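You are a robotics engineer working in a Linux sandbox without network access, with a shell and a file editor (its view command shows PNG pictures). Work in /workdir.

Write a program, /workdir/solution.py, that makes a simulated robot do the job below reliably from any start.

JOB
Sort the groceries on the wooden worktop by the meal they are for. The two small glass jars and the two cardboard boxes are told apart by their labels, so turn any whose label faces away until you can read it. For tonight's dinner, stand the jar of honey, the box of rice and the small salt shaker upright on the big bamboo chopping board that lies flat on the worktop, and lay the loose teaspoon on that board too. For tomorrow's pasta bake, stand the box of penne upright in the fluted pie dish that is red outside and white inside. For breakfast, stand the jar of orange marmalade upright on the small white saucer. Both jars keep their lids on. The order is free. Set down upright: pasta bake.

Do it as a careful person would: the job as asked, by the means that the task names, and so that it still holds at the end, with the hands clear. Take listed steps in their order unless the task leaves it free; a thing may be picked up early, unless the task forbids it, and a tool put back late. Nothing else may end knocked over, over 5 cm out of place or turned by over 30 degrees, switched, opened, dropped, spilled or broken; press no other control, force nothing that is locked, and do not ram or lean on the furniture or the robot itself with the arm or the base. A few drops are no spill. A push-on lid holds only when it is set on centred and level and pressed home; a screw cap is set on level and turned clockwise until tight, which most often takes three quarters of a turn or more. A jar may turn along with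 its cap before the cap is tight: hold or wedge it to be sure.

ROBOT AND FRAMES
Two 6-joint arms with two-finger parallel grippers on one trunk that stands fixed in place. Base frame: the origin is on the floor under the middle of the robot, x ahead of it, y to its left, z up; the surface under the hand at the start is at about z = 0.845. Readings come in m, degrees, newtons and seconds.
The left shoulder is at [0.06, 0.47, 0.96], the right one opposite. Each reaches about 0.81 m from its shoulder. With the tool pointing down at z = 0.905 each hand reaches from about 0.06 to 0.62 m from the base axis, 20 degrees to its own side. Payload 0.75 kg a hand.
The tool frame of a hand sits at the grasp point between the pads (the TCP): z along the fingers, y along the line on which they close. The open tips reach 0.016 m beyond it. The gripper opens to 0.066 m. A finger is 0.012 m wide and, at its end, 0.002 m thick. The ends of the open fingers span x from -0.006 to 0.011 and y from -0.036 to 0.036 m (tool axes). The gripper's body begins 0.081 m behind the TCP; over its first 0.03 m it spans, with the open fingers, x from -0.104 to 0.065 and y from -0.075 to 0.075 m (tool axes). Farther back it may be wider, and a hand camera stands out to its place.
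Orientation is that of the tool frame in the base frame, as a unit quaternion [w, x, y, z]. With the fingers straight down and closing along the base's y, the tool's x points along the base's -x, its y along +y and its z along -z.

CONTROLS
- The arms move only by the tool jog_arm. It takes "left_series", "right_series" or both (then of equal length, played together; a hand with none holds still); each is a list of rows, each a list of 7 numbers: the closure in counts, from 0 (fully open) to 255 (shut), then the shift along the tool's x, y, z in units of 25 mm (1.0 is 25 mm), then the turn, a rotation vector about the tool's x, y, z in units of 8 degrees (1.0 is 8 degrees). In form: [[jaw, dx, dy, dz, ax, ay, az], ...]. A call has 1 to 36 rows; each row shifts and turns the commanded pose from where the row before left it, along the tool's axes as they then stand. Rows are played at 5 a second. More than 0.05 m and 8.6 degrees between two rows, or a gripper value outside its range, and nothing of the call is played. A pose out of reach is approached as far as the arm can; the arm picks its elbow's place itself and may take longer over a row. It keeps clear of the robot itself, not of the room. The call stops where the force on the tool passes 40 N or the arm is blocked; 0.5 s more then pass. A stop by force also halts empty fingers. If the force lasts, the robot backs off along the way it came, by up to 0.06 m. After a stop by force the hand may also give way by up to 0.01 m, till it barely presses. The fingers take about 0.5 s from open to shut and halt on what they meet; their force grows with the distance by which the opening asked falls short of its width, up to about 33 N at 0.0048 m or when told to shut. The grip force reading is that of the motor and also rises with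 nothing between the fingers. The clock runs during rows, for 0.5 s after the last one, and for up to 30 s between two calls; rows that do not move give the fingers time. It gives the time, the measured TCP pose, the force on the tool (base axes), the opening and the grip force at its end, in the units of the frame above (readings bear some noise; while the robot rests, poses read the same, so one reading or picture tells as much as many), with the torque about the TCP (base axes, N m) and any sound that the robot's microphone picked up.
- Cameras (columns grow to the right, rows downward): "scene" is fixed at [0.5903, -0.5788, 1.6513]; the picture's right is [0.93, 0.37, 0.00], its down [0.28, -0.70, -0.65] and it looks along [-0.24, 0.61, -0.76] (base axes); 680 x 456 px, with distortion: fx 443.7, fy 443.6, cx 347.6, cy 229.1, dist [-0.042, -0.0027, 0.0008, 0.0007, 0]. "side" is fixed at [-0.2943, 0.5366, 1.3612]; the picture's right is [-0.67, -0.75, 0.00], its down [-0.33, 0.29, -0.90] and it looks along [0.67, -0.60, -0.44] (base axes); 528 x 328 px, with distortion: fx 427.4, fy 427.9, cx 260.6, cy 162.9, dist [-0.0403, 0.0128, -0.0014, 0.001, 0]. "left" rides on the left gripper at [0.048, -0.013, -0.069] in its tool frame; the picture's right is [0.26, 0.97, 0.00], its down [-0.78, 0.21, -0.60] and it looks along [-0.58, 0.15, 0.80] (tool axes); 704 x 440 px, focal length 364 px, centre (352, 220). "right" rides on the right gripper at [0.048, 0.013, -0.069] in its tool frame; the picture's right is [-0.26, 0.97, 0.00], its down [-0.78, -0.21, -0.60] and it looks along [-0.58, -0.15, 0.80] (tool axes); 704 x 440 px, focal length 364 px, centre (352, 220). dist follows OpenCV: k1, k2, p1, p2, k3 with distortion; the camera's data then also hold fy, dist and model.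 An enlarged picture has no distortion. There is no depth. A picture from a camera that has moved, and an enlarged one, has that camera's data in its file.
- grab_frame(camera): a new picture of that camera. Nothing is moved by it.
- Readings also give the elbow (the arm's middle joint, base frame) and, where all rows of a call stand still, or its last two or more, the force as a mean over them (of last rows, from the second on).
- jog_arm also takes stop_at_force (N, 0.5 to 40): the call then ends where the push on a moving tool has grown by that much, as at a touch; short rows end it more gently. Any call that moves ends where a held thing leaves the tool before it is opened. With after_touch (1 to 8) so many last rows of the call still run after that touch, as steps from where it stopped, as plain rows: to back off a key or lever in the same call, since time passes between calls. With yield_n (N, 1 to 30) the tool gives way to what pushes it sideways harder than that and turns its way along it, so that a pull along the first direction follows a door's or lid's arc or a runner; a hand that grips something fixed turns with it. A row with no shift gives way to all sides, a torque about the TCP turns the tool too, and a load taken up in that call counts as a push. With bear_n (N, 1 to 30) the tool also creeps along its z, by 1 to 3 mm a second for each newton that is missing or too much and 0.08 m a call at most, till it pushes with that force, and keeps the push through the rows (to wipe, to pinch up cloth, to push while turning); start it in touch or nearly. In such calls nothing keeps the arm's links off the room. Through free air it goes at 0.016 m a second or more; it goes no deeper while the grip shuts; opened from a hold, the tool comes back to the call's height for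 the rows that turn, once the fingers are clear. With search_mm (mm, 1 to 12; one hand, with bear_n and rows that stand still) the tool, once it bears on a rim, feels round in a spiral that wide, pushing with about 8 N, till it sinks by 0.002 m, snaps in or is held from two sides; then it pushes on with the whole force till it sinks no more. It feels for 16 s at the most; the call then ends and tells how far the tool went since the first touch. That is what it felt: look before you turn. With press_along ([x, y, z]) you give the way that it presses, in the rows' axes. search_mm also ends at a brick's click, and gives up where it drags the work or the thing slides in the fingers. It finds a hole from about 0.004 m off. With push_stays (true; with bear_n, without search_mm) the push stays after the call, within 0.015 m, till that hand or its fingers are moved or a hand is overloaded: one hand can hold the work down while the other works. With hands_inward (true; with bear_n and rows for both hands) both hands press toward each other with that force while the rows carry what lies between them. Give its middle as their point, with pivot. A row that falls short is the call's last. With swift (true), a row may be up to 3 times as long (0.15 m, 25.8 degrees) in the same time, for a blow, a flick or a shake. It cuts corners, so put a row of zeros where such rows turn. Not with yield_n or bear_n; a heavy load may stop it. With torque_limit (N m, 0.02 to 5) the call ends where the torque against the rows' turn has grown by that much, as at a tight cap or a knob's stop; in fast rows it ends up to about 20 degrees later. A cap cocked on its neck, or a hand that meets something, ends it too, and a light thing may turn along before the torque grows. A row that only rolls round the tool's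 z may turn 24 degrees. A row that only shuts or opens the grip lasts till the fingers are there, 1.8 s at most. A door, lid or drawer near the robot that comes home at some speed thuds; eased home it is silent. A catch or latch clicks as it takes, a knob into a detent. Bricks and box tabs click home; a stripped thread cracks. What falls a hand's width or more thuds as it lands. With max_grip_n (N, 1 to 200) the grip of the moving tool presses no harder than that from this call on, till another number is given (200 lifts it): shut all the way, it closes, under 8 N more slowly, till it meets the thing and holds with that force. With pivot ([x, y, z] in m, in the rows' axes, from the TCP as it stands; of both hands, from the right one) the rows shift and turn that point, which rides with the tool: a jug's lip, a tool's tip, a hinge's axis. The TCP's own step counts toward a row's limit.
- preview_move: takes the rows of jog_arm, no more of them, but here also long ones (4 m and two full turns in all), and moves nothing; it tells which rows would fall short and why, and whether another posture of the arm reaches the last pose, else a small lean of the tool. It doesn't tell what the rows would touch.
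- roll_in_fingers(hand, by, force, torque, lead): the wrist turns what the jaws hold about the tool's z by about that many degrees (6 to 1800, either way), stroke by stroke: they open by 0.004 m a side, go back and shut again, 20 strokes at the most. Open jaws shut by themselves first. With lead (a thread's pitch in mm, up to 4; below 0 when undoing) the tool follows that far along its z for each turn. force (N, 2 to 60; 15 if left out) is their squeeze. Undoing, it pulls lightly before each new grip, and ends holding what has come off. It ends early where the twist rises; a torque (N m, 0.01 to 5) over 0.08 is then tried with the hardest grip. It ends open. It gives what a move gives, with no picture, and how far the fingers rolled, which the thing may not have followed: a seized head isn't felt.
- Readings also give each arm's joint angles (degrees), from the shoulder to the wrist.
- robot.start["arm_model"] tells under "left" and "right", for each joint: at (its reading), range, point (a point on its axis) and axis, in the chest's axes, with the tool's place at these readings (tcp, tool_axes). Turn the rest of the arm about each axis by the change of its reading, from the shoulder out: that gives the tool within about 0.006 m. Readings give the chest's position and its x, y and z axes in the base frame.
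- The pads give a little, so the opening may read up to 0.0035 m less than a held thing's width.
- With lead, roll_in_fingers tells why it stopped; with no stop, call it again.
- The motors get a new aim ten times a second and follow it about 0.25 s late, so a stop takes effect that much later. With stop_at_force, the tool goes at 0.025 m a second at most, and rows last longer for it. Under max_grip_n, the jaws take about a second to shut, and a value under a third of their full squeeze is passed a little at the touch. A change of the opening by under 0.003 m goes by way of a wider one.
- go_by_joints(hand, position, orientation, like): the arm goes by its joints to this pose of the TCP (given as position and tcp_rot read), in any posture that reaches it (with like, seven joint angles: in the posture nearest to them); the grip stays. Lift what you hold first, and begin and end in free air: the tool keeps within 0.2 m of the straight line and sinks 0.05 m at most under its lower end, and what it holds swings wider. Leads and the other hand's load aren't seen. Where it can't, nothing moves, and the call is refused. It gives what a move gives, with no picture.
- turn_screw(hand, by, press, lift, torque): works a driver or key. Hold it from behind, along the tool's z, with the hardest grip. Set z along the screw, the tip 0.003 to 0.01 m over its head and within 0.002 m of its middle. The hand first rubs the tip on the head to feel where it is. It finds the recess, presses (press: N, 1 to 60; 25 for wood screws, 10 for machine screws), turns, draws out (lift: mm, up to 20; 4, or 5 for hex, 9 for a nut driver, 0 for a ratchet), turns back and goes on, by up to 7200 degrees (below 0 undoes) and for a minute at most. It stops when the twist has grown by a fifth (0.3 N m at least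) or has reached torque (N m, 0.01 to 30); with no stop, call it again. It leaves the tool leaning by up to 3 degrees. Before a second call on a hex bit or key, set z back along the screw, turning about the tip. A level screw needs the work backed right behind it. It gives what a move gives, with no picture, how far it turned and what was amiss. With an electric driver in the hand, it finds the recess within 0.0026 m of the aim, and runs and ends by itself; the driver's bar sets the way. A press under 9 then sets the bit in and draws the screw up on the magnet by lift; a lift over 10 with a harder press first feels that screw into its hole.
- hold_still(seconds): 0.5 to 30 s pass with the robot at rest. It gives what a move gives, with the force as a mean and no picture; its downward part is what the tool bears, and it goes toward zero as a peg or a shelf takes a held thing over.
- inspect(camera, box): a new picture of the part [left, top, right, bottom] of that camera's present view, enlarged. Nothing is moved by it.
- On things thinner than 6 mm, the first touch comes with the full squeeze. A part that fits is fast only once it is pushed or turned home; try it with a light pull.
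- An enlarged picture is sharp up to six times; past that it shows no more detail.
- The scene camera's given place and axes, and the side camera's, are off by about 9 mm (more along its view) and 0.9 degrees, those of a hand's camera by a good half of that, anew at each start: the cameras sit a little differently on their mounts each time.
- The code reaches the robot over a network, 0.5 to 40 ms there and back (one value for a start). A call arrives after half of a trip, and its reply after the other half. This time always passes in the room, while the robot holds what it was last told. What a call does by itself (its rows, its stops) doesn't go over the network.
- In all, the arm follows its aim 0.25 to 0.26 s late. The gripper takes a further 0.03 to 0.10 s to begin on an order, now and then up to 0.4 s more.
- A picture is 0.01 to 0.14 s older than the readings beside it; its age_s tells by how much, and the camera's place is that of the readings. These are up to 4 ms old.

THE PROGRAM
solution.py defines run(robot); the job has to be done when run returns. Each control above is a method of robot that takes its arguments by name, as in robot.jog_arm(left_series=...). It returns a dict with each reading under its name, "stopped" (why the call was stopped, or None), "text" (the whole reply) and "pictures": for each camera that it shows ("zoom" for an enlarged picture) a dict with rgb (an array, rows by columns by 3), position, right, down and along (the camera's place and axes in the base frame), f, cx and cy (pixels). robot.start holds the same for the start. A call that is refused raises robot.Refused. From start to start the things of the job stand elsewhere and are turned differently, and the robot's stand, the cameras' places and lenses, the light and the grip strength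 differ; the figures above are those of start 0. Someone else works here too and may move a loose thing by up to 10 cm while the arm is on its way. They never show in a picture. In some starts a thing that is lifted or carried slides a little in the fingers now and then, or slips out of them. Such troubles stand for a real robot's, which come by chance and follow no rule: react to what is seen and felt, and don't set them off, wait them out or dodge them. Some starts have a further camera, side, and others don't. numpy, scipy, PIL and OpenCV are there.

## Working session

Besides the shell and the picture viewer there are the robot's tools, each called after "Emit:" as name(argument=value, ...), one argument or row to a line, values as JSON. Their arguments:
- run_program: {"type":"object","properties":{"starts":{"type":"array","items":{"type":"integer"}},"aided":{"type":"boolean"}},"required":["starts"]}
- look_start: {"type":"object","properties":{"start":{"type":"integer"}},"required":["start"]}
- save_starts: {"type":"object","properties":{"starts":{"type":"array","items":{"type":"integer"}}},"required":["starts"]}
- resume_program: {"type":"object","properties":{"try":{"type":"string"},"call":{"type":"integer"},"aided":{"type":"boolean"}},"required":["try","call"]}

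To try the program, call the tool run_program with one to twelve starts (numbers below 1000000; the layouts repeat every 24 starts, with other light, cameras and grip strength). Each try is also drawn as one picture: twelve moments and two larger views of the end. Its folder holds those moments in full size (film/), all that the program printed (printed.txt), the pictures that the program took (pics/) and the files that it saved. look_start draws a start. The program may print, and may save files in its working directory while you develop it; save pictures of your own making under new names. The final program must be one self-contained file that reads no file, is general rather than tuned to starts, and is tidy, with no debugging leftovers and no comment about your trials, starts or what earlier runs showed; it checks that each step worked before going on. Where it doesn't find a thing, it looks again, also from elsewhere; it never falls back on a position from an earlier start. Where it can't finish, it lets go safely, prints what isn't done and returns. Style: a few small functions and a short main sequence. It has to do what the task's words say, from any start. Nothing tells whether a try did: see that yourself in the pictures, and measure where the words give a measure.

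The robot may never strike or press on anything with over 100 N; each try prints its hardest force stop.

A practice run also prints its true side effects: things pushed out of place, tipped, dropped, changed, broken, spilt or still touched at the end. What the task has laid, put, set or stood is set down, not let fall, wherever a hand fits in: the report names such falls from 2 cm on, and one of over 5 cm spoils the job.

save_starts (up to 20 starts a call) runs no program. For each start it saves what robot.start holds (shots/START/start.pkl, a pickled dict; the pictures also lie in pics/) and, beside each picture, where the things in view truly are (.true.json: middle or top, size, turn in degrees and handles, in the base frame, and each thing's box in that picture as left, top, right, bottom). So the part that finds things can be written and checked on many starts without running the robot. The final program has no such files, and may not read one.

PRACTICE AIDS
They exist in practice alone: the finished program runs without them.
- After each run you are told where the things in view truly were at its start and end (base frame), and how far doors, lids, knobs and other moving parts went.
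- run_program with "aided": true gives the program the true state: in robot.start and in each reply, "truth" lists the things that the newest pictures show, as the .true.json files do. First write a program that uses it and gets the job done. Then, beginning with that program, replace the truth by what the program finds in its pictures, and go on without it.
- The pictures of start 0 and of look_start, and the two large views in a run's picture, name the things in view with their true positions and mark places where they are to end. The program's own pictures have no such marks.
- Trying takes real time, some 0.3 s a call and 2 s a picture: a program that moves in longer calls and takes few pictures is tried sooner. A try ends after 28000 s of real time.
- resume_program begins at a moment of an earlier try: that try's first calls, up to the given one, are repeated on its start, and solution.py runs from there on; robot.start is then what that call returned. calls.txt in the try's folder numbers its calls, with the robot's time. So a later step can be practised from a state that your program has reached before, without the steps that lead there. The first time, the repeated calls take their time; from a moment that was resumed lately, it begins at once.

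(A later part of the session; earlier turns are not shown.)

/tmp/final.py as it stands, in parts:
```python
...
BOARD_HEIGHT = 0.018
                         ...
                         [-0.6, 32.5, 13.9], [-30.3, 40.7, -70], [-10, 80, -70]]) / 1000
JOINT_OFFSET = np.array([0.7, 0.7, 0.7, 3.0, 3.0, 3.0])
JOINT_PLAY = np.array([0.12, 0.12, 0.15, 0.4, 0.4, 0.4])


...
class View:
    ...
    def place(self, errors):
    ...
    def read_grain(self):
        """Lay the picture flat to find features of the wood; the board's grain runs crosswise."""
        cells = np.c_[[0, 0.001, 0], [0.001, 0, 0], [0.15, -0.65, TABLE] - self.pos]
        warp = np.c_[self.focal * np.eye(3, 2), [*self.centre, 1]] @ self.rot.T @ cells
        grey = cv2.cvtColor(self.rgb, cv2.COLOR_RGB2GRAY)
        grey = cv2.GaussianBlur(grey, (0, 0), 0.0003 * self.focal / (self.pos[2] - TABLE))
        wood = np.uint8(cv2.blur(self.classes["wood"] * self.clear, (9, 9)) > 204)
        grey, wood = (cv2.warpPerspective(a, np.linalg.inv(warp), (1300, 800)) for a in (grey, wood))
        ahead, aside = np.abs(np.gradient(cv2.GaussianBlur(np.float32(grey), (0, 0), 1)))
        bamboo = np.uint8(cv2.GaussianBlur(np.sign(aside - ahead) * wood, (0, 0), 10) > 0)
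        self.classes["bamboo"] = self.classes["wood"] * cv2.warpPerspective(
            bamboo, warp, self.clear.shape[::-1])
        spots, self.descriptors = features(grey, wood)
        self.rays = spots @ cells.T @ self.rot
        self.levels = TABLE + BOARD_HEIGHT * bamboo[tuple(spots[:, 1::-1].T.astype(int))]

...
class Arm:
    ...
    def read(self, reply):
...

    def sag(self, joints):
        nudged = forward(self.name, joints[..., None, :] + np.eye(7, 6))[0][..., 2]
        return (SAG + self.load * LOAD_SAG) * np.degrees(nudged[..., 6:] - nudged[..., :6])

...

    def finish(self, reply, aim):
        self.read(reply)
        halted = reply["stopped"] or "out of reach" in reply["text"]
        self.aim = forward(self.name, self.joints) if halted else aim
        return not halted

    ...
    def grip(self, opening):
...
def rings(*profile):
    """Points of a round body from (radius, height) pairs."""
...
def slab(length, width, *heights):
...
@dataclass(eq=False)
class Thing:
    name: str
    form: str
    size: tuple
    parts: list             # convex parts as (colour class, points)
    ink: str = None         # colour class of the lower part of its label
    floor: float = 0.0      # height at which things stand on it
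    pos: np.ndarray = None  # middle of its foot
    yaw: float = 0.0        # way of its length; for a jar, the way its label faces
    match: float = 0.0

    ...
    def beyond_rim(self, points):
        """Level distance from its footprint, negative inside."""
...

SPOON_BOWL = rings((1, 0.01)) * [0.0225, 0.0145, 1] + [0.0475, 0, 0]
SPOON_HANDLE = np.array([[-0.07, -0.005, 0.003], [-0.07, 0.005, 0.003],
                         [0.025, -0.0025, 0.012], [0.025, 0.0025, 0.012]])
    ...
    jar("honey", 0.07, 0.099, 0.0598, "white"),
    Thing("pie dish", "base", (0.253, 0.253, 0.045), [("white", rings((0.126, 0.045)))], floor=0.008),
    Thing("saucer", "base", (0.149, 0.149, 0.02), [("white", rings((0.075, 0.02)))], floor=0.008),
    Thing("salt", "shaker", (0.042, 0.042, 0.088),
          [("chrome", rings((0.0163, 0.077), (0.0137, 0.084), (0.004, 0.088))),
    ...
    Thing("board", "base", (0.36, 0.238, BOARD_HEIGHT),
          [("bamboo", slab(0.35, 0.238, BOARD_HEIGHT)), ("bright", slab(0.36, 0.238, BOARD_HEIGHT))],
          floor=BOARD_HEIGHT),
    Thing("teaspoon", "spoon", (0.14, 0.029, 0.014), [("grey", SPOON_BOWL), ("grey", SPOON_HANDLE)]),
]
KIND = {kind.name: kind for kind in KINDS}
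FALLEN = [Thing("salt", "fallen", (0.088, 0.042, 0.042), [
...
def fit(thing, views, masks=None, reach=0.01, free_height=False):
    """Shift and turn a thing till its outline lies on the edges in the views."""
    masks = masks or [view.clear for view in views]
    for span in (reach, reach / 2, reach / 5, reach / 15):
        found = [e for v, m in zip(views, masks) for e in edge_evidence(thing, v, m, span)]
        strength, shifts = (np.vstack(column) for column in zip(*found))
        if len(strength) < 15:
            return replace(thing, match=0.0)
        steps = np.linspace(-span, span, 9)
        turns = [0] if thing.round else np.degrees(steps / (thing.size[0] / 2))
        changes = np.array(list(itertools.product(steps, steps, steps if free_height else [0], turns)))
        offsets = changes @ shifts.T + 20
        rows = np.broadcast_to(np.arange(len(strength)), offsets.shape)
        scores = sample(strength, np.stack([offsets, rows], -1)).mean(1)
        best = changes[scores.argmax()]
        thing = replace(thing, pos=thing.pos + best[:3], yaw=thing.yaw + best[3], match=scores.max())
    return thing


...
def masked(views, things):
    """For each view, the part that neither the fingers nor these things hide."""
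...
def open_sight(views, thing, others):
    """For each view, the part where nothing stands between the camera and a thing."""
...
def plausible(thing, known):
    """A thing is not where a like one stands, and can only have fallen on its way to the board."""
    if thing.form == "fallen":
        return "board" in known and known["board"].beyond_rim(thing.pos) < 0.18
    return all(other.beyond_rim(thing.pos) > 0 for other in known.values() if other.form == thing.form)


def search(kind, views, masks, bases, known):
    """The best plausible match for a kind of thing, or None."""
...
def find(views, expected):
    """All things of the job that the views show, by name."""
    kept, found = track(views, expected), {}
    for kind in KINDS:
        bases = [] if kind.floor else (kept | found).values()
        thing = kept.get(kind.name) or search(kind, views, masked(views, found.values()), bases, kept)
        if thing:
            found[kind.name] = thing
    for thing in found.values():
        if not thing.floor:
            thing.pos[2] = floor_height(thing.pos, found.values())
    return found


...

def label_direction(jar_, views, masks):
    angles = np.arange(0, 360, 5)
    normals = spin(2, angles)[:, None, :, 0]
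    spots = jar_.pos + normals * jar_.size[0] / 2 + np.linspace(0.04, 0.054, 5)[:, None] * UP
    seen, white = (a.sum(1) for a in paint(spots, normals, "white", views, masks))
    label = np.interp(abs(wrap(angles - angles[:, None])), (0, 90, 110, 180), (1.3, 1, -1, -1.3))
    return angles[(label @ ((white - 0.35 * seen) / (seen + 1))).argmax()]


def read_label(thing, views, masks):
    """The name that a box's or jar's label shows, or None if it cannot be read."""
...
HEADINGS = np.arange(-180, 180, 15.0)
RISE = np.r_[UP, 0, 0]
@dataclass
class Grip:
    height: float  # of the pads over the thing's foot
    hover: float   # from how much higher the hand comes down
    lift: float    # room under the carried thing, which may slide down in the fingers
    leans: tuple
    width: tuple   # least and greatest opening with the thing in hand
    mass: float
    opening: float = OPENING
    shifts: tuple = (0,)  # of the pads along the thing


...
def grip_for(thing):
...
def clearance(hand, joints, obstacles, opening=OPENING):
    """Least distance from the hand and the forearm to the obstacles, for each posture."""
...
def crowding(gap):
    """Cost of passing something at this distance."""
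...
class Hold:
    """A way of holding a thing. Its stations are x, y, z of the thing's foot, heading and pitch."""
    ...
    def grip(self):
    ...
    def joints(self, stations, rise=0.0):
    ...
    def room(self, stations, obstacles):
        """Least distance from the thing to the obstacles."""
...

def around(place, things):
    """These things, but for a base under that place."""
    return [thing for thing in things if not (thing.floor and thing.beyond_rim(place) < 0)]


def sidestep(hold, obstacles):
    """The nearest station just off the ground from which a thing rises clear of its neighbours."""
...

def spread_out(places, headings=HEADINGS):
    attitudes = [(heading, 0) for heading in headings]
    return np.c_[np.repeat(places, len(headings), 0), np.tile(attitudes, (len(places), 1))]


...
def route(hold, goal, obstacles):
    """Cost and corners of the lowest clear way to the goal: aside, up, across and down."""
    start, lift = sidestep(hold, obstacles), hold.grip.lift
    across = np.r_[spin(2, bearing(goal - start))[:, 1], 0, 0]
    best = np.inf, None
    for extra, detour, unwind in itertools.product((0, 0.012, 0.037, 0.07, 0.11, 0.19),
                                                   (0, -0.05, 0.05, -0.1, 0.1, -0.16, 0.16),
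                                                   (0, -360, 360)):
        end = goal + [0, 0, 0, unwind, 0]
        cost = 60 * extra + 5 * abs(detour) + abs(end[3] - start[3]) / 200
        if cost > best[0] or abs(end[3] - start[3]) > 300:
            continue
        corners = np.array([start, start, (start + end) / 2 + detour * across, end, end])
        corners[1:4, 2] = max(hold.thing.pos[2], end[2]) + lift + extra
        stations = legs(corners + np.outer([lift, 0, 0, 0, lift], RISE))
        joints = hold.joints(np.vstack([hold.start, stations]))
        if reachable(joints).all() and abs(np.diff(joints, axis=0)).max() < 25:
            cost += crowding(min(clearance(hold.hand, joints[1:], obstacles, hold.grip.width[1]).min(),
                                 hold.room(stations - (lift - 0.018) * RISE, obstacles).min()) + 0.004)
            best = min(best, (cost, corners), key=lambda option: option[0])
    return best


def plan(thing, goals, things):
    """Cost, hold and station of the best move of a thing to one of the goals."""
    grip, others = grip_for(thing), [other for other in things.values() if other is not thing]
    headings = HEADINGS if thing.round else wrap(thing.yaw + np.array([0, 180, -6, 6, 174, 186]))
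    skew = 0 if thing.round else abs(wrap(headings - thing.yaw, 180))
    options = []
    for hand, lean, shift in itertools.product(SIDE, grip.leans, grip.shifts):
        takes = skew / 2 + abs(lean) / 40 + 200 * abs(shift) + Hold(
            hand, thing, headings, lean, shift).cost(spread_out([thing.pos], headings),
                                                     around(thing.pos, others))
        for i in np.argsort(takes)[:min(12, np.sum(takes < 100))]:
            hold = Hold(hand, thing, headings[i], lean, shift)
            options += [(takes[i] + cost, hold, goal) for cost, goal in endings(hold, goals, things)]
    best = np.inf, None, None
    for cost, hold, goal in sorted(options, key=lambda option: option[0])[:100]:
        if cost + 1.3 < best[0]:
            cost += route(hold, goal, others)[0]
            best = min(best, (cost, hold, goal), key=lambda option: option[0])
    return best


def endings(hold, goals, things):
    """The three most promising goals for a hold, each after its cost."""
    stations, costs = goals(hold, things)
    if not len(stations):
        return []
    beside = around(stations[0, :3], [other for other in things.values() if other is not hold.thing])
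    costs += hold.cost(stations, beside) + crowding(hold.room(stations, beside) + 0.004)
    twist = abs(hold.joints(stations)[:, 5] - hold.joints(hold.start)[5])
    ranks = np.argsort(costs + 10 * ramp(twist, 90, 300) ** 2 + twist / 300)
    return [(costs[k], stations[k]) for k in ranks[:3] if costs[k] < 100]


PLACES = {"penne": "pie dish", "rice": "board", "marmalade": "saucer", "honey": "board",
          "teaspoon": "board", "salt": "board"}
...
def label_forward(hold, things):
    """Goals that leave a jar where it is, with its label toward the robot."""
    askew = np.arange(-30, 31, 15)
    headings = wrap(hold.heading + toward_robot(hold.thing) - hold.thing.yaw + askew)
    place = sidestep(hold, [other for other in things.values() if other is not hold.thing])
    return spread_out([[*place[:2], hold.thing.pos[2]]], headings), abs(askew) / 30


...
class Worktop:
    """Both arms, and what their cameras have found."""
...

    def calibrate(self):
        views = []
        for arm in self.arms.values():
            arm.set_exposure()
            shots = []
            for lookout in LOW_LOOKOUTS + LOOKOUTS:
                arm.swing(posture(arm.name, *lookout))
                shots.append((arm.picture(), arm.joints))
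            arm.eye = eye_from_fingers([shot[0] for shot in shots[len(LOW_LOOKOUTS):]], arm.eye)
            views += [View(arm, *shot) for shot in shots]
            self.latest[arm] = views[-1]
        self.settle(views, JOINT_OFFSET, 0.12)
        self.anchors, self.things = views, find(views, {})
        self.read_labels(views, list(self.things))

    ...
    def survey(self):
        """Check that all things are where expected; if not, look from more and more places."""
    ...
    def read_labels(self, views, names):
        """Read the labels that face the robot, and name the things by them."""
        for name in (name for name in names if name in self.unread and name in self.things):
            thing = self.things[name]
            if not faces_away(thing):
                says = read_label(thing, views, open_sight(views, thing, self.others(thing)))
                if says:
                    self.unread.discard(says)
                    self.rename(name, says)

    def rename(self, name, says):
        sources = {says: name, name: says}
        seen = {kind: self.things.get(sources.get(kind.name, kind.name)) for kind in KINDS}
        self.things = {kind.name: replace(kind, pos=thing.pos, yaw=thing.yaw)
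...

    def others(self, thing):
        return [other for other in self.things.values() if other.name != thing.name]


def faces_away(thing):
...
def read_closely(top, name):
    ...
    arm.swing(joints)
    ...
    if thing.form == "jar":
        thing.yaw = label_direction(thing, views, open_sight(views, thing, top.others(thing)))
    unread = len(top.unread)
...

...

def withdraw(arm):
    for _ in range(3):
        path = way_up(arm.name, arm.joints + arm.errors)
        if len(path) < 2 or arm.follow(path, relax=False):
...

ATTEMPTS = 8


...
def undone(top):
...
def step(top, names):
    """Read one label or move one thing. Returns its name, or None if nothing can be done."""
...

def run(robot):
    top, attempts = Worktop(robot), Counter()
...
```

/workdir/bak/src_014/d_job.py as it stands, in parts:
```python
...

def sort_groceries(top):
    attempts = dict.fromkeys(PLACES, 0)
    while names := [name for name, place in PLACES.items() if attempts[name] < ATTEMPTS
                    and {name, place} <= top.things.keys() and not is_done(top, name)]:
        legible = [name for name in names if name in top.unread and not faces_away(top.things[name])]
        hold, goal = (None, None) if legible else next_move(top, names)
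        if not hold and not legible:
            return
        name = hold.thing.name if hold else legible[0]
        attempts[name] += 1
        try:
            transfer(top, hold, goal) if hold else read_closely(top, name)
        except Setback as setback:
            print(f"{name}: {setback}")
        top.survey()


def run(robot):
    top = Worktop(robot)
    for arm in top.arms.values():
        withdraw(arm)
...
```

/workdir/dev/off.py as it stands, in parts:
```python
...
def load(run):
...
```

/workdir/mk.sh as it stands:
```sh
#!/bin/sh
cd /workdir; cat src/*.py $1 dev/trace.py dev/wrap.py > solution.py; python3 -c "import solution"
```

```bash
cd /workdir && python3 - <<'E'
import sys; sys.path.insert(0,'dev'); from ed import *
sub(A,
'''        grey, wood = (cv2.warpPerspective(a, np.linalg.inv(warp), (1300, 800)) for a in (grey, wood))
''','''        grey, wood = (cv2.warpPerspective(image, np.linalg.inv(warp), (1300, 800))
                      for image in (grey, wood))
''',
'''JOINT_OFFSET = np.array([0.7, 0.7, 0.7, 3.0, 3.0, 3.0])
JOINT_PLAY = np.array([0.12, 0.12, 0.15, 0.4, 0.4, 0.4])
''','''JOINT_OFFSET = np.array([0.7, 0.7, 0.7, 3.0, 3.0, 3.0])   # degrees by which readings may be off
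JOINT_PLAY = np.array([0.12, 0.12, 0.15, 0.4, 0.4, 0.4])  # and by which that varies with posture
''',
'''    def sag(self, joints):
''','''    def sag(self, joints):
        """Degrees by which each joint gives way under the arm's weight and its load."""
''',
'''    def finish(self, reply, aim):
''','''    def finish(self, reply, aim):
        """Take in a move's readings. False if it was cut short."""
''')
sub(B,
'''    Thing("pie dish", "base", (0.253, 0.253, 0.045), [("white", rings((0.126, 0.045)))], floor=0.008),
    Thing("saucer", "base", (0.149, 0.149, 0.02), [("white", rings((0.075, 0.02)))], floor=0.008),
''','''    dish("pie dish", 0.253, 0.045, 0.126),
    dish("saucer", 0.149, 0.02, 0.075),
''',
'''SPOON_BOWL = rings''','''def dish(name, width, height, rim):
    return Thing(name, "base", (width, width, height), [("white", rings((rim, height)))],
                 floor=0.008)


SPOON_BOWL = rings''',
'''          [("bamboo", slab(0.35, 0.238, BOARD_HEIGHT)), ("bright", slab(0.36, 0.238, BOARD_HEIGHT))],
          floor=BOARD_HEIGHT),
    Thing("teaspoon", "spoon", (0.14, 0.029, 0.014), [("grey", SPOON_BOWL), ("grey", SPOON_HANDLE)]),
''','''          [("bamboo", slab(0.35, 0.238, BOARD_HEIGHT)),
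           ("bright", slab(0.36, 0.238, BOARD_HEIGHT))], floor=BOARD_HEIGHT),
    Thing("teaspoon", "spoon", (0.14, 0.029, 0.014),
          [("grey", SPOON_BOWL), ("grey", SPOON_HANDLE)]),
''',
'''class Thing:
''','''class Thing:
    """A thing's shape and colours and, once it is found, its place."""
''',
'''        changes = np.array(list(itertools.product(steps, steps, steps if free_height else [0], turns)))
''','''        rises = steps if free_height else [0]
        changes = np.array(list(itertools.product(steps, steps, rises, turns)))
''',
'''        best = changes[scores.argmax()]
        thing = replace(thing, pos=thing.pos + best[:3], yaw=thing.yaw + best[3], match=scores.max())
''','''        *shift, turn = changes[scores.argmax()]
        thing = replace(thing, pos=thing.pos + shift, yaw=thing.yaw + turn, match=scores.max())
''',
'''    return all(other.beyond_rim(thing.pos) > 0 for other in known.values() if other.form == thing.form)
''','''    alike = [other for other in known.values() if other.form == thing.form]
    return all(other.beyond_rim(thing.pos) > 0 for other in alike)
''',
'''        thing = kept.get(kind.name) or search(kind, views, masked(views, found.values()), bases, kept)
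''','''        thing = kept.get(kind.name) or search(kind, views, masked(views, found.values()),
                                              bases, kept)
''',
'''def label_direction(jar_, views, masks):
''','''def label_direction(jar_, views, masks):
    """The way that the middle of a jar's white label faces."""
''')
sub(C,
'''            cost += crowding(min(clearance(hold.hand, joints[1:], obstacles, hold.grip.width[1]).min(),
                                 hold.room(stations - (lift - 0.018) * RISE, obstacles).min()) + 0.004)
''','''            hand_gap = clearance(hold.hand, joints[1:], obstacles, hold.grip.width[1]).min()
            thing_gap = hold.room(stations - (lift - 0.018) * RISE, obstacles).min()
            cost += crowding(min(hand_gap, thing_gap) + 0.004)
''',
'''            options += [(takes[i] + cost, hold, goal) for cost, goal in endings(hold, goals, things)]
''','''            options += [(takes[i] + cost, hold, goal)
                        for cost, goal in endings(hold, goals, things)]
''',
'''    beside = around(stations[0, :3], [other for other in things.values() if other is not hold.thing])
''','''    beside = around(stations[0, :3], others(things, hold.thing))
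''',
'''    place = sidestep(hold, [other for other in things.values() if other is not hold.thing])
''','''    place = sidestep(hold, others(things, hold.thing))
''',
'''    grip, others = grip_for(thing), [other for other in things.values() if other is not thing]
''','''    grip, obstacles = grip_for(thing), others(things, thing)
''',
'''        takes = skew / 2 + abs(lean) / 40 + 200 * abs(shift) + Hold(
            hand, thing, headings, lean, shift).cost(spread_out([thing.pos], headings),
                                                     around(thing.pos, others))
''','''        holds = Hold(hand, thing, headings, lean, shift)
        takes = holds.cost(spread_out([thing.pos], headings), around(thing.pos, obstacles))
        takes += skew / 2 + abs(lean) / 40 + 200 * abs(shift)
''',
'route(hold, goal, others)[0]','route(hold, goal, obstacles)[0]',
'''def around(place, things):
''','''def others(things, thing):
    return [other for other in things.values() if other.name != thing.name]


def around(place, things):
''',
'''class Grip:
''','''class Grip:
    """How a kind of thing is held."""
''',
'''def spread_out(places, headings=HEADINGS):
''','''def spread_out(places, headings=HEADINGS):
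    """Stations with each of the headings at each of the places."""
''')
s=open(D).read().replace('top.others(','others(top.things, ').replace('self.others(','others(self.things, '); open(D,'w').write(s)
sub(D,
'''
    def others(self, thing):
        return [other for other in self.things.values() if other.name != thing.name]
''','',
'''                says = read_label(thing, views, open_sight(views, thing, others(self.things, thing)))
                if says:
''','''                masks = open_sight(views, thing, others(self.things, thing))
                if says := read_label(thing, views, masks):
''',
'''        thing.yaw = label_direction(thing, views, open_sight(views, thing, others(top.things, thing)))
''','''        masks = open_sight(views, thing, others(top.things, thing))
        thing.yaw = label_direction(thing, views, masks)
''',
'''    def calibrate(self):
        views = []
''','''    def explore(self):
        """Look all round with both hands, calibrate their cameras and find the things."""
        for arm in self.arms.values():
            withdraw(arm)
        views = []
''',
'''    def rename(self, name, says):
''','''    def rename(self, name, says):
        """Swap the names of two like things if a label says so."""
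''',
'''def withdraw(arm):
''','''def withdraw(arm):
    """Lift an empty hand over everything and take it to where it overlooks the worktop."""
''')
cut(D,'def run(robot):',None,'''def sort_groceries(top):
    """Take one step at a time and look at its outcome, till nothing more can be done."""
    attempts = Counter()
    while undone(top) and attempts[None] < IDLE_LOOKS:
        names = [name for name in undone(top)
                 if attempts[name] < ATTEMPTS and {name, PLACES[name]} <= top.things.keys()]
        attempts[step(top, names)] += 1
        top.survey()


def run(robot):
    top = Worktop(robot)
    try:
        top.explore()
        sort_groceries(top)
    except robot.Refused as refusal:
        print(f"The robot refused a call: {refusal}")
    left = [f"{name} on the {PLACES[name]}" for name in undone(top)]
    print("Not done: " + ", ".join(left) if left else "All sorted.")
''')
sub(D,'ATTEMPTS = 8\n','ATTEMPTS = 8    # steps for each thing\nIDLE_LOOKS = 3  # further looks when no step is possible\n')
E
./mk.sh; cat src/*.py > /tmp/final.py && awk 'length>100{print FNR": "length": "$0}' /tmp/final.py; OMP_NUM_THREADS=1 timeout 560 python3 dev/t9.py $(seq 24 71) > /tmp/t9.txt 2>&1; wc -l /tmp/t9.txt; grep -E "NONE|Error|HALF" /tmp/t9.txt | cut -c1-220
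```

```text
48 /tmp/t9.txt
27 [0.59 0.22] r 3 l50 >0 (5,0) | Tm 0 | m 2 r15 | h 3 l15 >-45 (-4,5) | t 5 l-15 >-90 (-12,-2) | s 7 l15 >-15 (-6,-4) | HALF p 11 [ 0.28 -0.18] | p 6 r58 23s
30 [0.69 0.17] p 8 r66 | r 9 l58 >-15 (1,2) | Tm 1 | m 2 r15 | h 7 l30 >0 (-8,5) | t 11 l-30 >-180 (-8,-6) | HALF s 4 [0.34 0.09] | s 5 l30 >15 (-14,0) 14s
31 [0.59 0.17] p 5 r66 | r 4 l50 >-45 (5,0) | Tm 1 | m 2 r0 | HALF h 7 [0.361 0.131] | Th 5 | h 3 l30 >0 (-4,5) | t 3 l0 >90 (-14,-2) | s 4 l30 >0 (-6,-6) 21s
54 [0.69 0.17] p 7 r66 | r 11 l58 >-30 (1,2) | Tm 1 | m 2 r15 | h 7 l30 >0 (-8,5) | t 11 l-30 >-180 (-8,-6) | HALF s 12 [0.34 0.12] | s 5 l30 >15 (-14,0) 15s
59 [0.59 0.07] p 5 r40 | r 9 l50 >-15 (3,2) | Tm 1 | m 2 r0 | HALF h 8 [0.347 0.038] | Th 6 | h 7 l30 >-15 (-6,5) | t 10 l-30 >-180 (-8,-4) | s 6 l40 >30 (-12,1) 17s
62 [0.59 0.17] p 5 r58 | r 4 l50 >-15 (5,0) | Tm 0 | m 2 r0 | HALF h 7 [0.364 0.157] | Th 6 | h 4 l30 >-60 (-4,5) | t 3 l0 >-90 (-14,-2) | s 3 l30 >-15 (-6,-6) 25s
69 [0.59 0.12] p 5 r50 | r 8 l58 >-45 (5,0) | m 2 r0 | HALF h 4 [0.332 0.084] | Th 3 | h 3 l30 >-60 (-4,5) | t 4 l0 >90 (-14,-2) | s 3 l40 >-15 (-6,-6) 18s
70 [0.59 0.17] p 5 r66 | r 11 l58 >0 (5,0) | m 2 r0 | HALF h 6 [0.362 0.256] | Th 5 | h 3 l15 >-45 (-4,5) | t 3 l0 >90 (-14,-2) | s 3 l30 >-15 (-6,-6) 27s
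71 [0.64 0.17] p 6 r66 | r 7 l58 >-15 (5,0) | Tm 0 | m 2 r0 | HALF h 7 [0.388 0.139] | Th 7 | h 4 l30 >-60 (-4,5) | t 3 l0 >90 (-14,-2) | s 4 l30 >-15 (-6,-6) 22s
```

```bash
cd /workdir && cp -r src bak/src_022 && cat src/*.py > solution.py && python3 -c "import solution" && grep -nE "open\(|pickle|truth|\.json|imwrite" solution.py; wc -l solution.py; md5sum solution.py
```

```text
1297 solution.py
fc9de4faf76a2d8aafd33d600043c98d  solution.py
```

Emit:
run_program(
  starts=[102,103,104,105,106,107,108,109],
)

```text
start 102: the program ran to its end; ended at 487 s after 369 calls; force stops 0; side effects: none; picture: runs/022_start102/film.png
truly, at the start (base frame, m): honey jar middle [0.438, 0.147, 0.893], turned -29.0 degrees; bamboo chopping board middle [0.69, 0.17, 0.854], turned -90.0 degrees; fragrant rice box middle [0.411, 0.312, 0.93], turned 62.0 degrees; salt shaker middle [0.519, -0.001, 0.889], turned -2.0 degrees; teaspoon middle [0.36, 0.13, 0.852], turned -90.0 degrees; pasta box middle [0.52, -0.16, 0.94], turned -90.0 degrees; pie dish middle [0.691, -0.122, 0.867], turned 1.0 degrees; orange marmalade jar middle [0.386, -0.269, 0.896], turned 46.0 degrees; saucer middle [0.4, -0.05, 0.855], turned -90.0 degrees; lid middle [0.438, 0.147, 0.937], turned -29.0 degrees; lid middle [0.386, -0.269, 0.944], turned 46.0 degrees
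truly, at the end (base frame, m): honey jar middle [0.607, 0.228, 0.911], turned -28.0 degrees; bamboo chopping board middle [0.69, 0.17, 0.854], turned -90.0 degrees; fragrant rice box middle [0.711, 0.188, 0.948], turned -15.0 degrees; salt shaker middle [0.544, 0.165, 0.907], turned 13.0 degrees; teaspoon middle [0.609, 0.104, 0.87], turned 0.0 degrees; pasta box middle [0.689, -0.118, 0.947], turned -135.0 degrees; pie dish middle [0.691, -0.122, 0.867], turned 1.0 degrees; orange marmalade jar middle [0.397, -0.048, 0.903], turned -114.0 degrees; saucer middle [0.4, -0.05, 0.855], turned -90.0 degrees; spray bottle trigger middle [0.615, -0.508, 1.07], turned to -0.0 degrees (shut 0.0, open 20.0)
truly, parts that move: spray bottle trigger turns from 0 (shut) to 20 (open) degrees: -0 at the start, -0 to -0 on the way, -0 at the end; kitchen scale tare button slides from 0 (shut) to 2 (open) mm: -0 at the start, -0 to -0 on the way, -0 at the end; top drawer slides from 0 (shut) to 475 (open) mm: 0 at the start, 0 to 0 on the way, 0 at the end; left double base unit door turns from 0 (shut) to 108 (open) degrees: 0 at the start, 0 to 0 on the way, 0 at the end
honey: it slipped out of the fingers
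All sorted.

start 103: the program ran to its end; ended at 496 s after 378 calls; force stops 0; side effects: none; picture: runs/022_start103/film.png
truly, at the start (base frame, m): honey jar middle [0.349, 0.131, 0.893], turned 17.0 degrees; bamboo chopping board middle [0.59, 0.17, 0.854], turned -90.0 degrees; fragrant rice box middle [0.355, 0.351, 0.93], turned 155.0 degrees; salt shaker middle [0.248, 0.107, 0.889], turned 115.0 degrees; teaspoon middle [0.293, 0.261, 0.852], turned -9.0 degrees; pasta box middle [0.42, -0.16, 0.94], turned -90.0 degrees; pie dish middle [0.631, -0.113, 0.867], turned 179.0 degrees; orange marmalade jar middle [0.283, -0.23, 0.896], turned 158.0 degrees; saucer middle [0.294, -0.021, 0.855], turned -83.0 degrees; lid middle [0.349, 0.131, 0.937], turned 17.0 degrees; lid middle [0.283, -0.23, 0.944], turned 158.0 degrees; egg middle [0.3, 0.56, 0.866], turned -90.0 degrees; sponge middle [0.52, -0.37, 0.861]
truly, at the end (base frame, m): honey jar middle [0.543, 0.23, 0.911], turned -75.0 degrees; bamboo chopping board middle [0.59, 0.17, 0.854], turned -90.0 degrees; fragrant rice box middle [0.65, 0.166, 0.948], turned 133.0 degrees; salt shaker middle [0.507, 0.103, 0.907], turned 114.0 degrees; teaspoon middle [0.445, 0.147, 0.87], turned -91.0 degrees; pasta box middle [0.63, -0.109, 0.947], turned -121.0 degrees; pie dish middle [0.631, -0.113, 0.867], turned 179.0 degrees; orange marmalade jar middle [0.293, -0.019, 0.903], turned -105.0 degrees; saucer middle [0.294, -0.021, 0.855], turned -83.0 degrees; spray bottle trigger middle [0.515, -0.508, 1.07], turned to -0.0 degrees (shut 0.0, open 20.0)
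truly, parts that move: spray bottle trigger turns from 0 (shut) to 20 (open) degrees: -0 at the start, -0 to -0 on the way, -0 at the end; kitchen scale tare button slides from 0 (shut) to 2 (open) mm: -0 at the start, -0 to -0 on the way, -0 at the end; top drawer slides from 0 (shut) to 475 (open) mm: 0 at the start, 0 to 0 on the way, 0 at the end; left double base unit door turns from 0 (shut) to 108 (open) degrees: 0 at the start, 0 to 0 on the way, 0 at the end
All sorted.

start 104: the program ran to its end; ended at 429 s after 325 calls; force stops 0; side effects: none; picture: runs/022_start104/film.png
truly, at the start (base frame, m): honey jar middle [0.407, 0.166, 0.893], turned -86.0 degrees; bamboo chopping board middle [0.64, 0.22, 0.854], turned -90.0 degrees; fragrant rice box middle [0.408, 0.351, 0.93], turned -83.0 degrees; salt shaker middle [0.322, 0.045, 0.889], turned -85.0 degrees; teaspoon middle [0.322, 0.231, 0.852], turned -102.0 degrees; pasta box middle [0.47, -0.11, 0.94], turned -90.0 degrees; pie dish middle [0.644, -0.072, 0.867], turned 177.0 degrees; orange marmalade jar middle [0.322, -0.257, 0.896], turned 86.0 degrees; saucer middle [0.325, -0.094, 0.855], turned -101.0 degrees; lid middle [0.407, 0.166, 0.937], turned -86.0 degrees; lid middle [0.322, -0.257, 0.944], turned 86.0 degrees; sponge middle [0.57, -0.32, 0.861]
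truly, at the end (base frame, m): honey jar middle [0.594, 0.276, 0.911], turned -86.0 degrees; bamboo chopping board middle [0.64, 0.22, 0.854], turned -90.0 degrees; fragrant rice box middle [0.698, 0.217, 0.948], turned -44.0 degrees; salt shaker middle [0.578, 0.156, 0.907], turned -84.0 degrees; teaspoon middle [0.499, 0.194, 0.87], turned -89.0 degrees; pasta box middle [0.645, -0.068, 0.947], turned -119.0 degrees; pie dish middle [0.644, -0.072, 0.867], turned 177.0 degrees; orange marmalade jar middle [0.325, -0.092, 0.903], turned -115.0 degrees; saucer middle [0.325, -0.094, 0.855], turned -101.0 degrees; spray bottle trigger middle [0.566, -0.457, 1.07], turned to -0.0 degrees (shut 0.0, open 20.0)
truly, parts that move: spray bottle trigger turns from 0 (shut) to 20 (open) degrees: -0 at the start, -0 to -0 on the way, -0 at the end; kitchen scale tare button slides from 0 (shut) to 2 (open) mm: -0 at the start, -0 to -0 on the way, -0 at the end; top drawer slides from 0 (shut) to 475 (open) mm: 0 at the start, 0 to 0 on the way, 0 at the end; left double base unit door turns from 0 (shut) to 108 (open) degrees: 0 at the start, 0 to 0 on the way, 0 at the end
All sorted.

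start 105: the program ran to its end; ended at 428 s after 323 calls; force stops 0; side effects: none; picture: runs/022_start105/film.png
truly, at the start (base frame, m): honey jar middle [0.358, 0.087, 0.893], turned -173.0 degrees; bamboo chopping board middle [0.59, 0.12, 0.854], turned -90.0 degrees; fragrant rice box middle [0.35, 0.266, 0.93], turned -77.0 degrees; salt shaker middle [0.416, -0.086, 0.889], turned 70.0 degrees; teaspoon middle [0.26, 0.193, 0.852], turned -100.0 degrees; pasta box middle [0.42, -0.21, 0.94], turned -90.0 degrees; pie dish middle [0.61, -0.21, 0.867], turned -90.0 degrees; orange marmalade jar middle [0.319, -0.291, 0.896], turned -175.0 degrees; saucer middle [0.289, -0.106, 0.855], turned -94.0 degrees; lid middle [0.358, 0.087, 0.937], turned -173.0 degrees; lid middle [0.319, -0.291, 0.944], turned -175.0 degrees
truly, at the end (base frame, m): honey jar middle [0.548, 0.179, 0.911], turned -82.0 degrees; bamboo chopping board middle [0.591, 0.12, 0.854], turned -90.0 degrees; fragrant rice box middle [0.651, 0.117, 0.948], turned -45.0 degrees; salt shaker middle [0.503, 0.055, 0.907], turned 40.0 degrees; teaspoon middle [0.449, 0.092, 0.87], turned -89.0 degrees; pasta box middle [0.61, -0.208, 0.947], turned -136.0 degrees; pie dish middle [0.61, -0.21, 0.867], turned -90.0 degrees; orange marmalade jar middle [0.286, -0.105, 0.903], turned -161.0 degrees; saucer middle [0.289, -0.106, 0.855], turned -94.0 degrees; spray bottle trigger middle [0.515, -0.558, 1.07], turned to -0.0 degrees (shut 0.0, open 20.0)
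truly, parts that move: spray bottle trigger turns from 0 (shut) to 20 (open) degrees: -0 at the start, -0 to -0 on the way, -0 at the end; kitchen scale tare button slides from 0 (shut) to 2 (open) mm: -0 at the start, -0 to -0 on the way, -0 at the end; top drawer slides from 0 (shut) to 475 (open) mm: 0 at the start, 0 to 0 on the way, 0 at the end; left double base unit door turns from 0 (shut) to 108 (open) degrees: 0 at the start, 0 to 0 on the way, 0 at the end
All sorted.

start 106: the program ran to its end; ended at 457 s after 345 calls; force stops 0; side effects: none; picture: runs/022_start106/film.png
truly, at the start (base frame, m): honey jar middle [0.36, 0.1, 0.893], turned -90.0 degrees; bamboo chopping board middle [0.59, 0.12, 0.854], turned -90.0 degrees; fragrant rice box middle [0.307, 0.332, 0.93], turned -107.0 degrees; salt shaker middle [0.437, -0.045, 0.889], turned 2.0 degrees; teaspoon middle [0.254, 0.161, 0.852], turned -53.0 degrees; pasta box middle [0.432, -0.192, 0.94], turned -95.0 degrees; pie dish middle [0.714, -0.219, 0.867], turned -88.0 degrees; orange marmalade jar middle [0.282, -0.281, 0.896], turned 115.0 degrees; saucer middle [0.291, -0.039, 0.855], turned -175.0 degrees; lid middle [0.36, 0.1, 0.937], turned -90.0 degrees; lid middle [0.282, -0.281, 0.944], turned 115.0 degrees
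truly, at the end (base frame, m): honey jar middle [0.545, 0.18, 0.911], turned -90.0 degrees; bamboo chopping board middle [0.59, 0.12, 0.854], turned -90.0 degrees; fragrant rice box middle [0.651, 0.118, 0.948], turned 165.0 degrees; salt shaker middle [0.505, 0.057, 0.907], turned -14.0 degrees; teaspoon middle [0.449, 0.094, 0.87], turned -90.0 degrees; pasta box middle [0.714, -0.216, 0.947], turned -135.0 degrees; pie dish middle [0.714, -0.219, 0.867], turned -88.0 degrees; orange marmalade jar middle [0.291, -0.037, 0.903], turned -127.0 degrees; saucer middle [0.291, -0.039, 0.855], turned -175.0 degrees; spray bottle trigger middle [0.515, -0.558, 1.07], turned to -0.0 degrees (shut 0.0, open 20.0)
truly, parts that move: spray bottle trigger turns from 0 (shut) to 20 (open) degrees: -0 at the start, -0 to -0 on the way, -0 at the end; kitchen scale tare button slides from 0 (shut) to 2 (open) mm: -0 at the start, -0 to -0 on the way, -0 at the end; top drawer slides from 0 (shut) to 475 (open) mm: 0 at the start, 0 to 0 on the way, 0 at the end; left double base unit door turns from 0 (shut) to 108 (open) degrees: 0 at the start, 0 to 0 on the way, 0 at the end
All sorted.

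start 107: the program ran to its end; ended at 601 s after 421 calls; force stops 0; side effects: tea spoon was dropped, not set down; picture: runs/022_start107/film.png
truly, at the start (base frame, m): honey jar middle [0.354, 0.072, 0.893], turned -81.0 degrees; bamboo chopping board middle [0.59, 0.07, 0.854], turned -90.0 degrees; fragrant rice box middle [0.359, 0.254, 0.93], turned 147.0 degrees; salt shaker middle [0.317, -0.032, 0.889], turned -113.0 degrees; teaspoon middle [0.235, 0.01, 0.852], turned 100.0 degrees; pasta box middle [0.42, -0.26, 0.94], turned -90.0 degrees; pie dish middle [0.621, -0.229, 0.867], turned -4.0 degrees; orange marmalade jar middle [0.273, -0.298, 0.896], turned 16.0 degrees; saucer middle [0.3, -0.15, 0.855], turned -90.0 degrees; lid middle [0.354, 0.072, 0.937], turned -81.0 degrees; lid middle [0.273, -0.298, 0.944], turned 16.0 degrees; egg middle [0.3, 0.46, 0.866], turned -90.0 degrees
truly, at the end (base frame, m): honey jar middle [0.523, 0.129, 0.911], turned -80.0 degrees; bamboo chopping board middle [0.59, 0.07, 0.854], turned -90.0 degrees; fragrant rice box middle [0.63, 0.087, 0.948], turned 164.0 degrees; salt shaker middle [0.506, 0.006, 0.907], turned -96.0 degrees; teaspoon middle [0.316, -0.073, 0.852], turned -178.0 degrees; pasta box middle [0.625, -0.224, 0.947], turned -135.0 degrees; pie dish middle [0.621, -0.229, 0.867], turned -5.0 degrees; orange marmalade jar middle [0.3, -0.147, 0.903], turned -122.0 degrees; saucer middle [0.3, -0.15, 0.855], turned -90.0 degrees; spray bottle trigger middle [0.516, -0.607, 1.07], turned to -0.0 degrees (shut 0.0, open 20.0)
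truly, parts that move: spray bottle trigger turns from 0 (shut) to 20 (open) degrees: -0 at the start, -0 to -0 on the way, -0 at the end; top drawer slides from 0 (shut) to 475 (open) mm: 0 at the start, 0 to 0 on the way, 0 at the end; kitchen scale tare button slides from 0 (shut) to 2 (open) mm: -0 at the start, -0 to -0 on the way, -0 at the end; left double base unit door turns from 0 (shut) to 108 (open) degrees: 0 at the start, 0 to 0 on the way, 0 at the end
teaspoon: it slipped out of the fingers
Not done: teaspoon on the board

start 108: the program ran to its end; ended at 490 s after 354 calls; force stops 0; side effects: none; picture: runs/022_start108/film.png
truly, at the start (base frame, m): honey jar middle [0.36, 0.15, 0.893], turned -90.0 degrees; bamboo chopping board middle [0.59, 0.17, 0.854], turned -90.0 degrees; fragrant rice box middle [0.333, 0.332, 0.93], turned -12.0 degrees; salt shaker middle [0.479, 0.01, 0.889], turned -109.0 degrees; teaspoon middle [0.253, 0.198, 0.852], turned 53.0 degrees; pasta box middle [0.418, -0.129, 0.94], turned 83.0 degrees; pie dish middle [0.636, -0.166, 0.867], turned 91.0 degrees; orange marmalade jar middle [0.264, -0.202, 0.896], turned 171.0 degrees; saucer middle [0.295, -0.061, 0.855], turned 0.0 degrees; lid middle [0.36, 0.15, 0.937], turned -90.0 degrees; lid middle [0.264, -0.202, 0.944], turned 171.0 degrees; egg middle [0.3, 0.56, 0.866], turned -90.0 degrees; sponge middle [0.52, -0.37, 0.861]
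truly, at the end (base frame, m): honey jar middle [0.546, 0.229, 0.911], turned -90.0 degrees; bamboo chopping board middle [0.59, 0.17, 0.854], turned -90.0 degrees; fragrant rice box middle [0.649, 0.172, 0.948], turned -15.0 degrees; salt shaker middle [0.527, 0.106, 0.907], turned -94.0 degrees; teaspoon middle [0.448, 0.147, 0.87], turned 90.0 degrees; pasta box middle [0.64, -0.167, 0.947], turned 44.0 degrees; pie dish middle [0.636, -0.166, 0.867], turned 91.0 degrees; orange marmalade jar middle [0.295, -0.06, 0.903], turned -117.0 degrees; saucer middle [0.295, -0.061, 0.855], turned 0.0 degrees; spray bottle trigger middle [0.516, -0.507, 1.07], turned to -0.0 degrees (shut 0.0, open 20.0)
truly, parts that move: spray bottle trigger turns from 0 (shut) to 20 (open) degrees: -0 at the start, -0 to -0 on the way, -0 at the end; kitchen scale tare button slides from 0 (shut) to 2 (open) mm: -0 at the start, -0 to -0 on the way, -0 at the end; top drawer slides from 0 (shut) to 475 (open) mm: 0 at the start, 0 to 0 on the way, 0 at the end; left double base unit door turns from 0 (shut) to 108 (open) degrees: 0 at the start, 0 to 0 on the way, 0 at the end
teaspoon: it is not where it was seen
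All sorted.

start 109: the program ran to its end; ended at 373 s after 280 calls; force stops 0; side effects: none; picture: runs/022_start109/film.png
truly, at the start (base frame, m): honey jar middle [0.349, 0.192, 0.893], turned -83.0 degrees; bamboo chopping board middle [0.59, 0.22, 0.854], turned -90.0 degrees; fragrant rice box middle [0.339, 0.371, 0.93], turned -82.0 degrees; salt shaker middle [0.422, 0.041, 0.889], turned 156.0 degrees; teaspoon middle [0.235, 0.27, 0.852], turned 91.0 degrees; pasta box middle [0.42, -0.11, 0.94], turned -90.0 degrees; pie dish middle [0.61, -0.11, 0.867], turned -90.0 degrees; orange marmalade jar middle [0.296, -0.212, 0.896], turned -121.0 degrees; saucer middle [0.275, 0.001, 0.855], turned 83.0 degrees; lid middle [0.349, 0.192, 0.937], turned -83.0 degrees; lid middle [0.296, -0.212, 0.944], turned -121.0 degrees; egg middle [0.3, 0.61, 0.866], turned -90.0 degrees; sponge middle [0.52, -0.32, 0.861]
truly, at the end (base frame, m): honey jar middle [0.544, 0.279, 0.911], turned -82.0 degrees; bamboo chopping board middle [0.59, 0.22, 0.854], turned -90.0 degrees; fragrant rice box middle [0.65, 0.217, 0.948], turned -44.0 degrees; salt shaker middle [0.528, 0.155, 0.907], turned 171.0 degrees; teaspoon middle [0.448, 0.195, 0.87], turned 90.0 degrees; pasta box middle [0.612, -0.107, 0.947], turned -135.0 degrees; pie dish middle [0.61, -0.11, 0.867], turned -90.0 degrees; orange marmalade jar middle [0.276, -0.001, 0.903], turned -105.0 degrees; saucer middle [0.275, 0.001, 0.855], turned 84.0 degrees; spray bottle trigger middle [0.515, -0.458, 1.07], turned to -0.0 degrees (shut 0.0, open 20.0)
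truly, parts that move: spray bottle trigger turns from 0 (shut) to 20 (open) degrees: -0 at the start, -0 to -0 on the way, -0 at the end; kitchen scale tare button slides from 0 (shut) to 2 (open) mm: -0 at the start, -0 to -0 on the way, -0 at the end; top drawer slides from 0 (shut) to 475 (open) mm: 0 at the start, 0 to 0 on the way, 0 at the end; left double base unit door turns from 0 (shut) to 108 (open) degrees: 0 at the start, 0 to 0 on the way, 0 at the end
All sorted.
```

View /workdir/runs/022_start107/film.png

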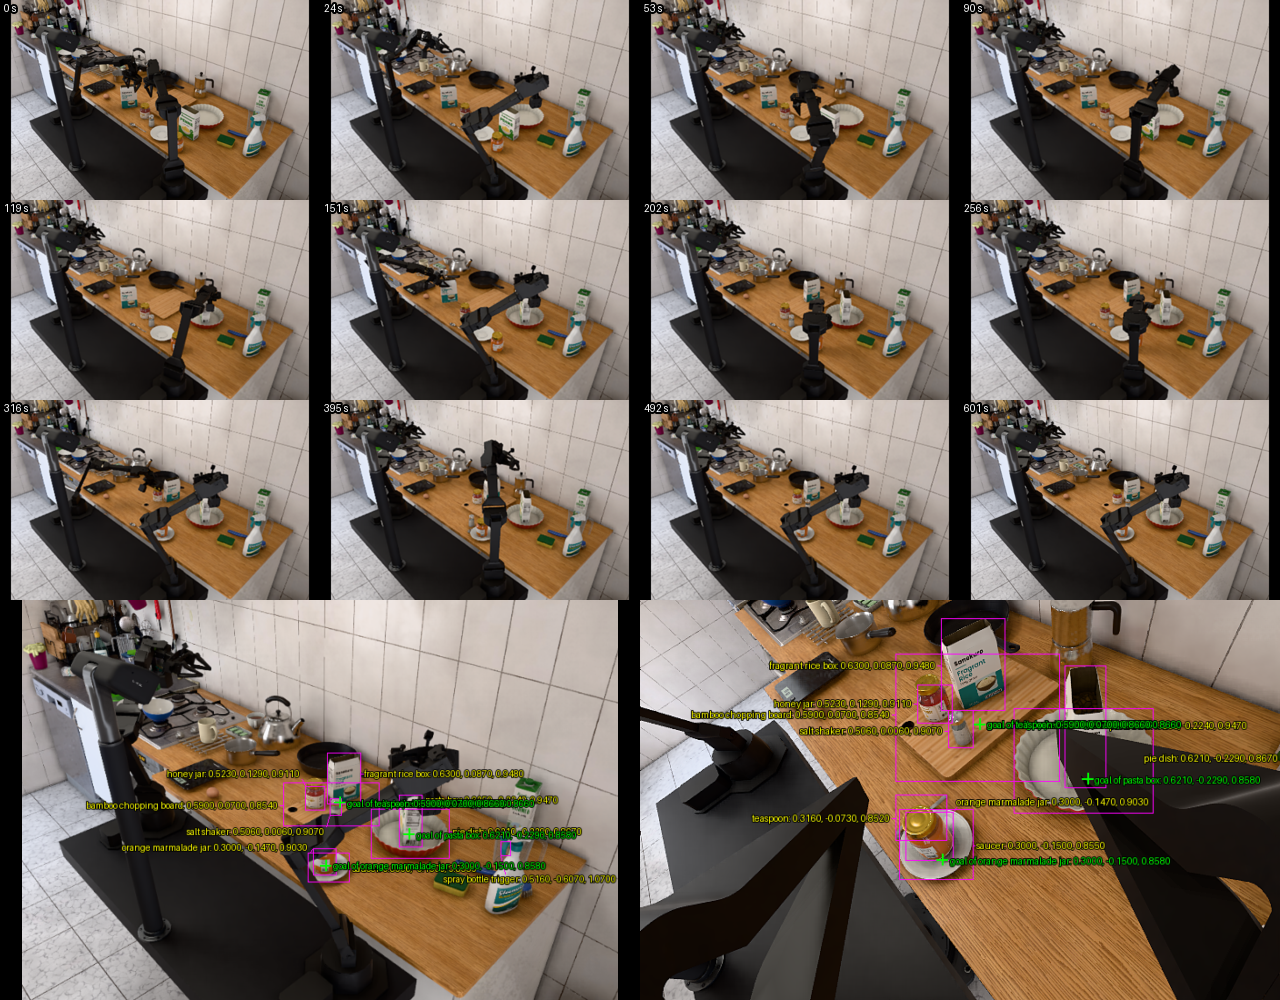

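```bash
cd /workdir && ls runs/022_start107 && ls runs/022_start107/pics | grep png | tail -60 | tr '\n' ' '; grep -n "left the tool" runs/022_start107/calls.txt | cut -c1-300; sed -n '225,262p' runs/022_start107/calls.txt | cut -c1-160; cat runs/022_start107/pics/$(ls runs/022_start107/pics | grep json | tail -1) | tr -d ' \n' | cut -c1-600
```

```text
calls.txt
film
film.png
pics
printed.txt
solution.py
249_right.png 253_left.png 256_left.png 260_left.png 263_left.png 265_right.png 270_left.png 274_right.png 276_left.png 291_left.png 293_right.png 298_left.png 300_right.png 306_left.png 316_left.png 318_right.png 321_left.png 324_left.png 327_left.png 331_right.png 334_right.png 337_right.png 342_left.png 345_left.png 347_right.png 352_left.png 355_right.png 357_left.png 372_left.png 374_right.png 377_left.png 381_left.png 384_left.png 387_right.png 390_right.png 393_right.png 395_left.png 397_right.png 403_left.png 406_left.png 409_left.png 413_right.png 416_right.png 419_right.png 421_left.png 423_right.png 426_left.png 429_left.png 433_left.png 436_right.png 439_right.png 442_right.png 444_left.png 446_right.png 449_left.png 453_left.png 456_left.png 459_right.png 462_right.png 465_right.png 225 297.9 s grab_frame
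226 299.8 s jog_arm
227 300.8 s hold_still
228 300.8 s grab_frame
229 302.5 s jog_arm
230 303.5 s hold_still
231 303.5 s grab_frame
232 305.2 s hold_still
233 305.2 s grab_frame
234 308.3 s jog_arm
235 309.6 s jog_arm
236 311.3 s jog_arm
237 312.3 s hold_still
238 312.3 s grab_frame
239 315.7 s jog_arm
240 316.8 s hold_still
241 316.8 s grab_frame
242 318.4 s hold_still
243 318.4 s grab_frame
244 320.0 s jog_arm
245 320.7 s jog_arm
246 321.5 s jog_arm
247 322.2 s jog_arm
248 322.9 s jog_arm
249 323.6 s jog_arm
250 324.4 s jog_arm
251 325.5 s jog_arm
252 326.6 s jog_arm
253 328.0 s jog_arm
254 330.3 s jog_arm
255 334.3 s go_by_joints
256 335.3 s hold_still
257 335.3 s grab_frame
258 337.1 s hold_still
259 337.1 s grab_frame
260 343.9 s go_by_joints
261 345.3 s jog_arm
262 348.4 s jog_arm
{"position":[0.2767,-0.4841,1.4254],"right":[0.7514,-0.6051,-0.2631],"down":[-0.6311,-0.5428,-0.5541],"along":[0.1925,0.5824,-0.7898],"f":364.3,"cx":352.0,"cy":220.0,"age_s":0.041}
```

```bash
cd /workdir && sed -n '260,280p' runs/022_start107/calls.txt | tr '\n' ';'; python3 - <<'E'
import cv2,numpy as np
d='runs/022_start107/pics/'
F=['298_left','306_left','316_left','449_left','453_left','459_right']
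I=[cv2.imread(d+f+'.png') for f in F]
cv2.imwrite('view/a.png',np.vstack([np.hstack(I[i:i+2]) for i in (0,2,4)]))
E
```

```text
260 343.9 s go_by_joints;261 345.3 s jog_arm;262 348.4 s jog_arm;263 349.4 s hold_still;264 349.4 s grab_frame;265 350.9 s hold_still;266 350.9 s grab_frame;267 354.0 s jog_arm;268 355.4 s jog_arm;269 359.2 s jog_arm;270 360.2 s hold_still;271 360.2 s grab_frame;272 362.1 s jog_arm;273 363.2 s jog_arm;274 364.6 s jog_arm;275 366.1 s jog_arm;276 367.8 s jog_arm;277 370.6 s go_by_joints;278 372.0 s jog_arm;279 373.0 s hold_still;280 373.0 s grab_frame;
```

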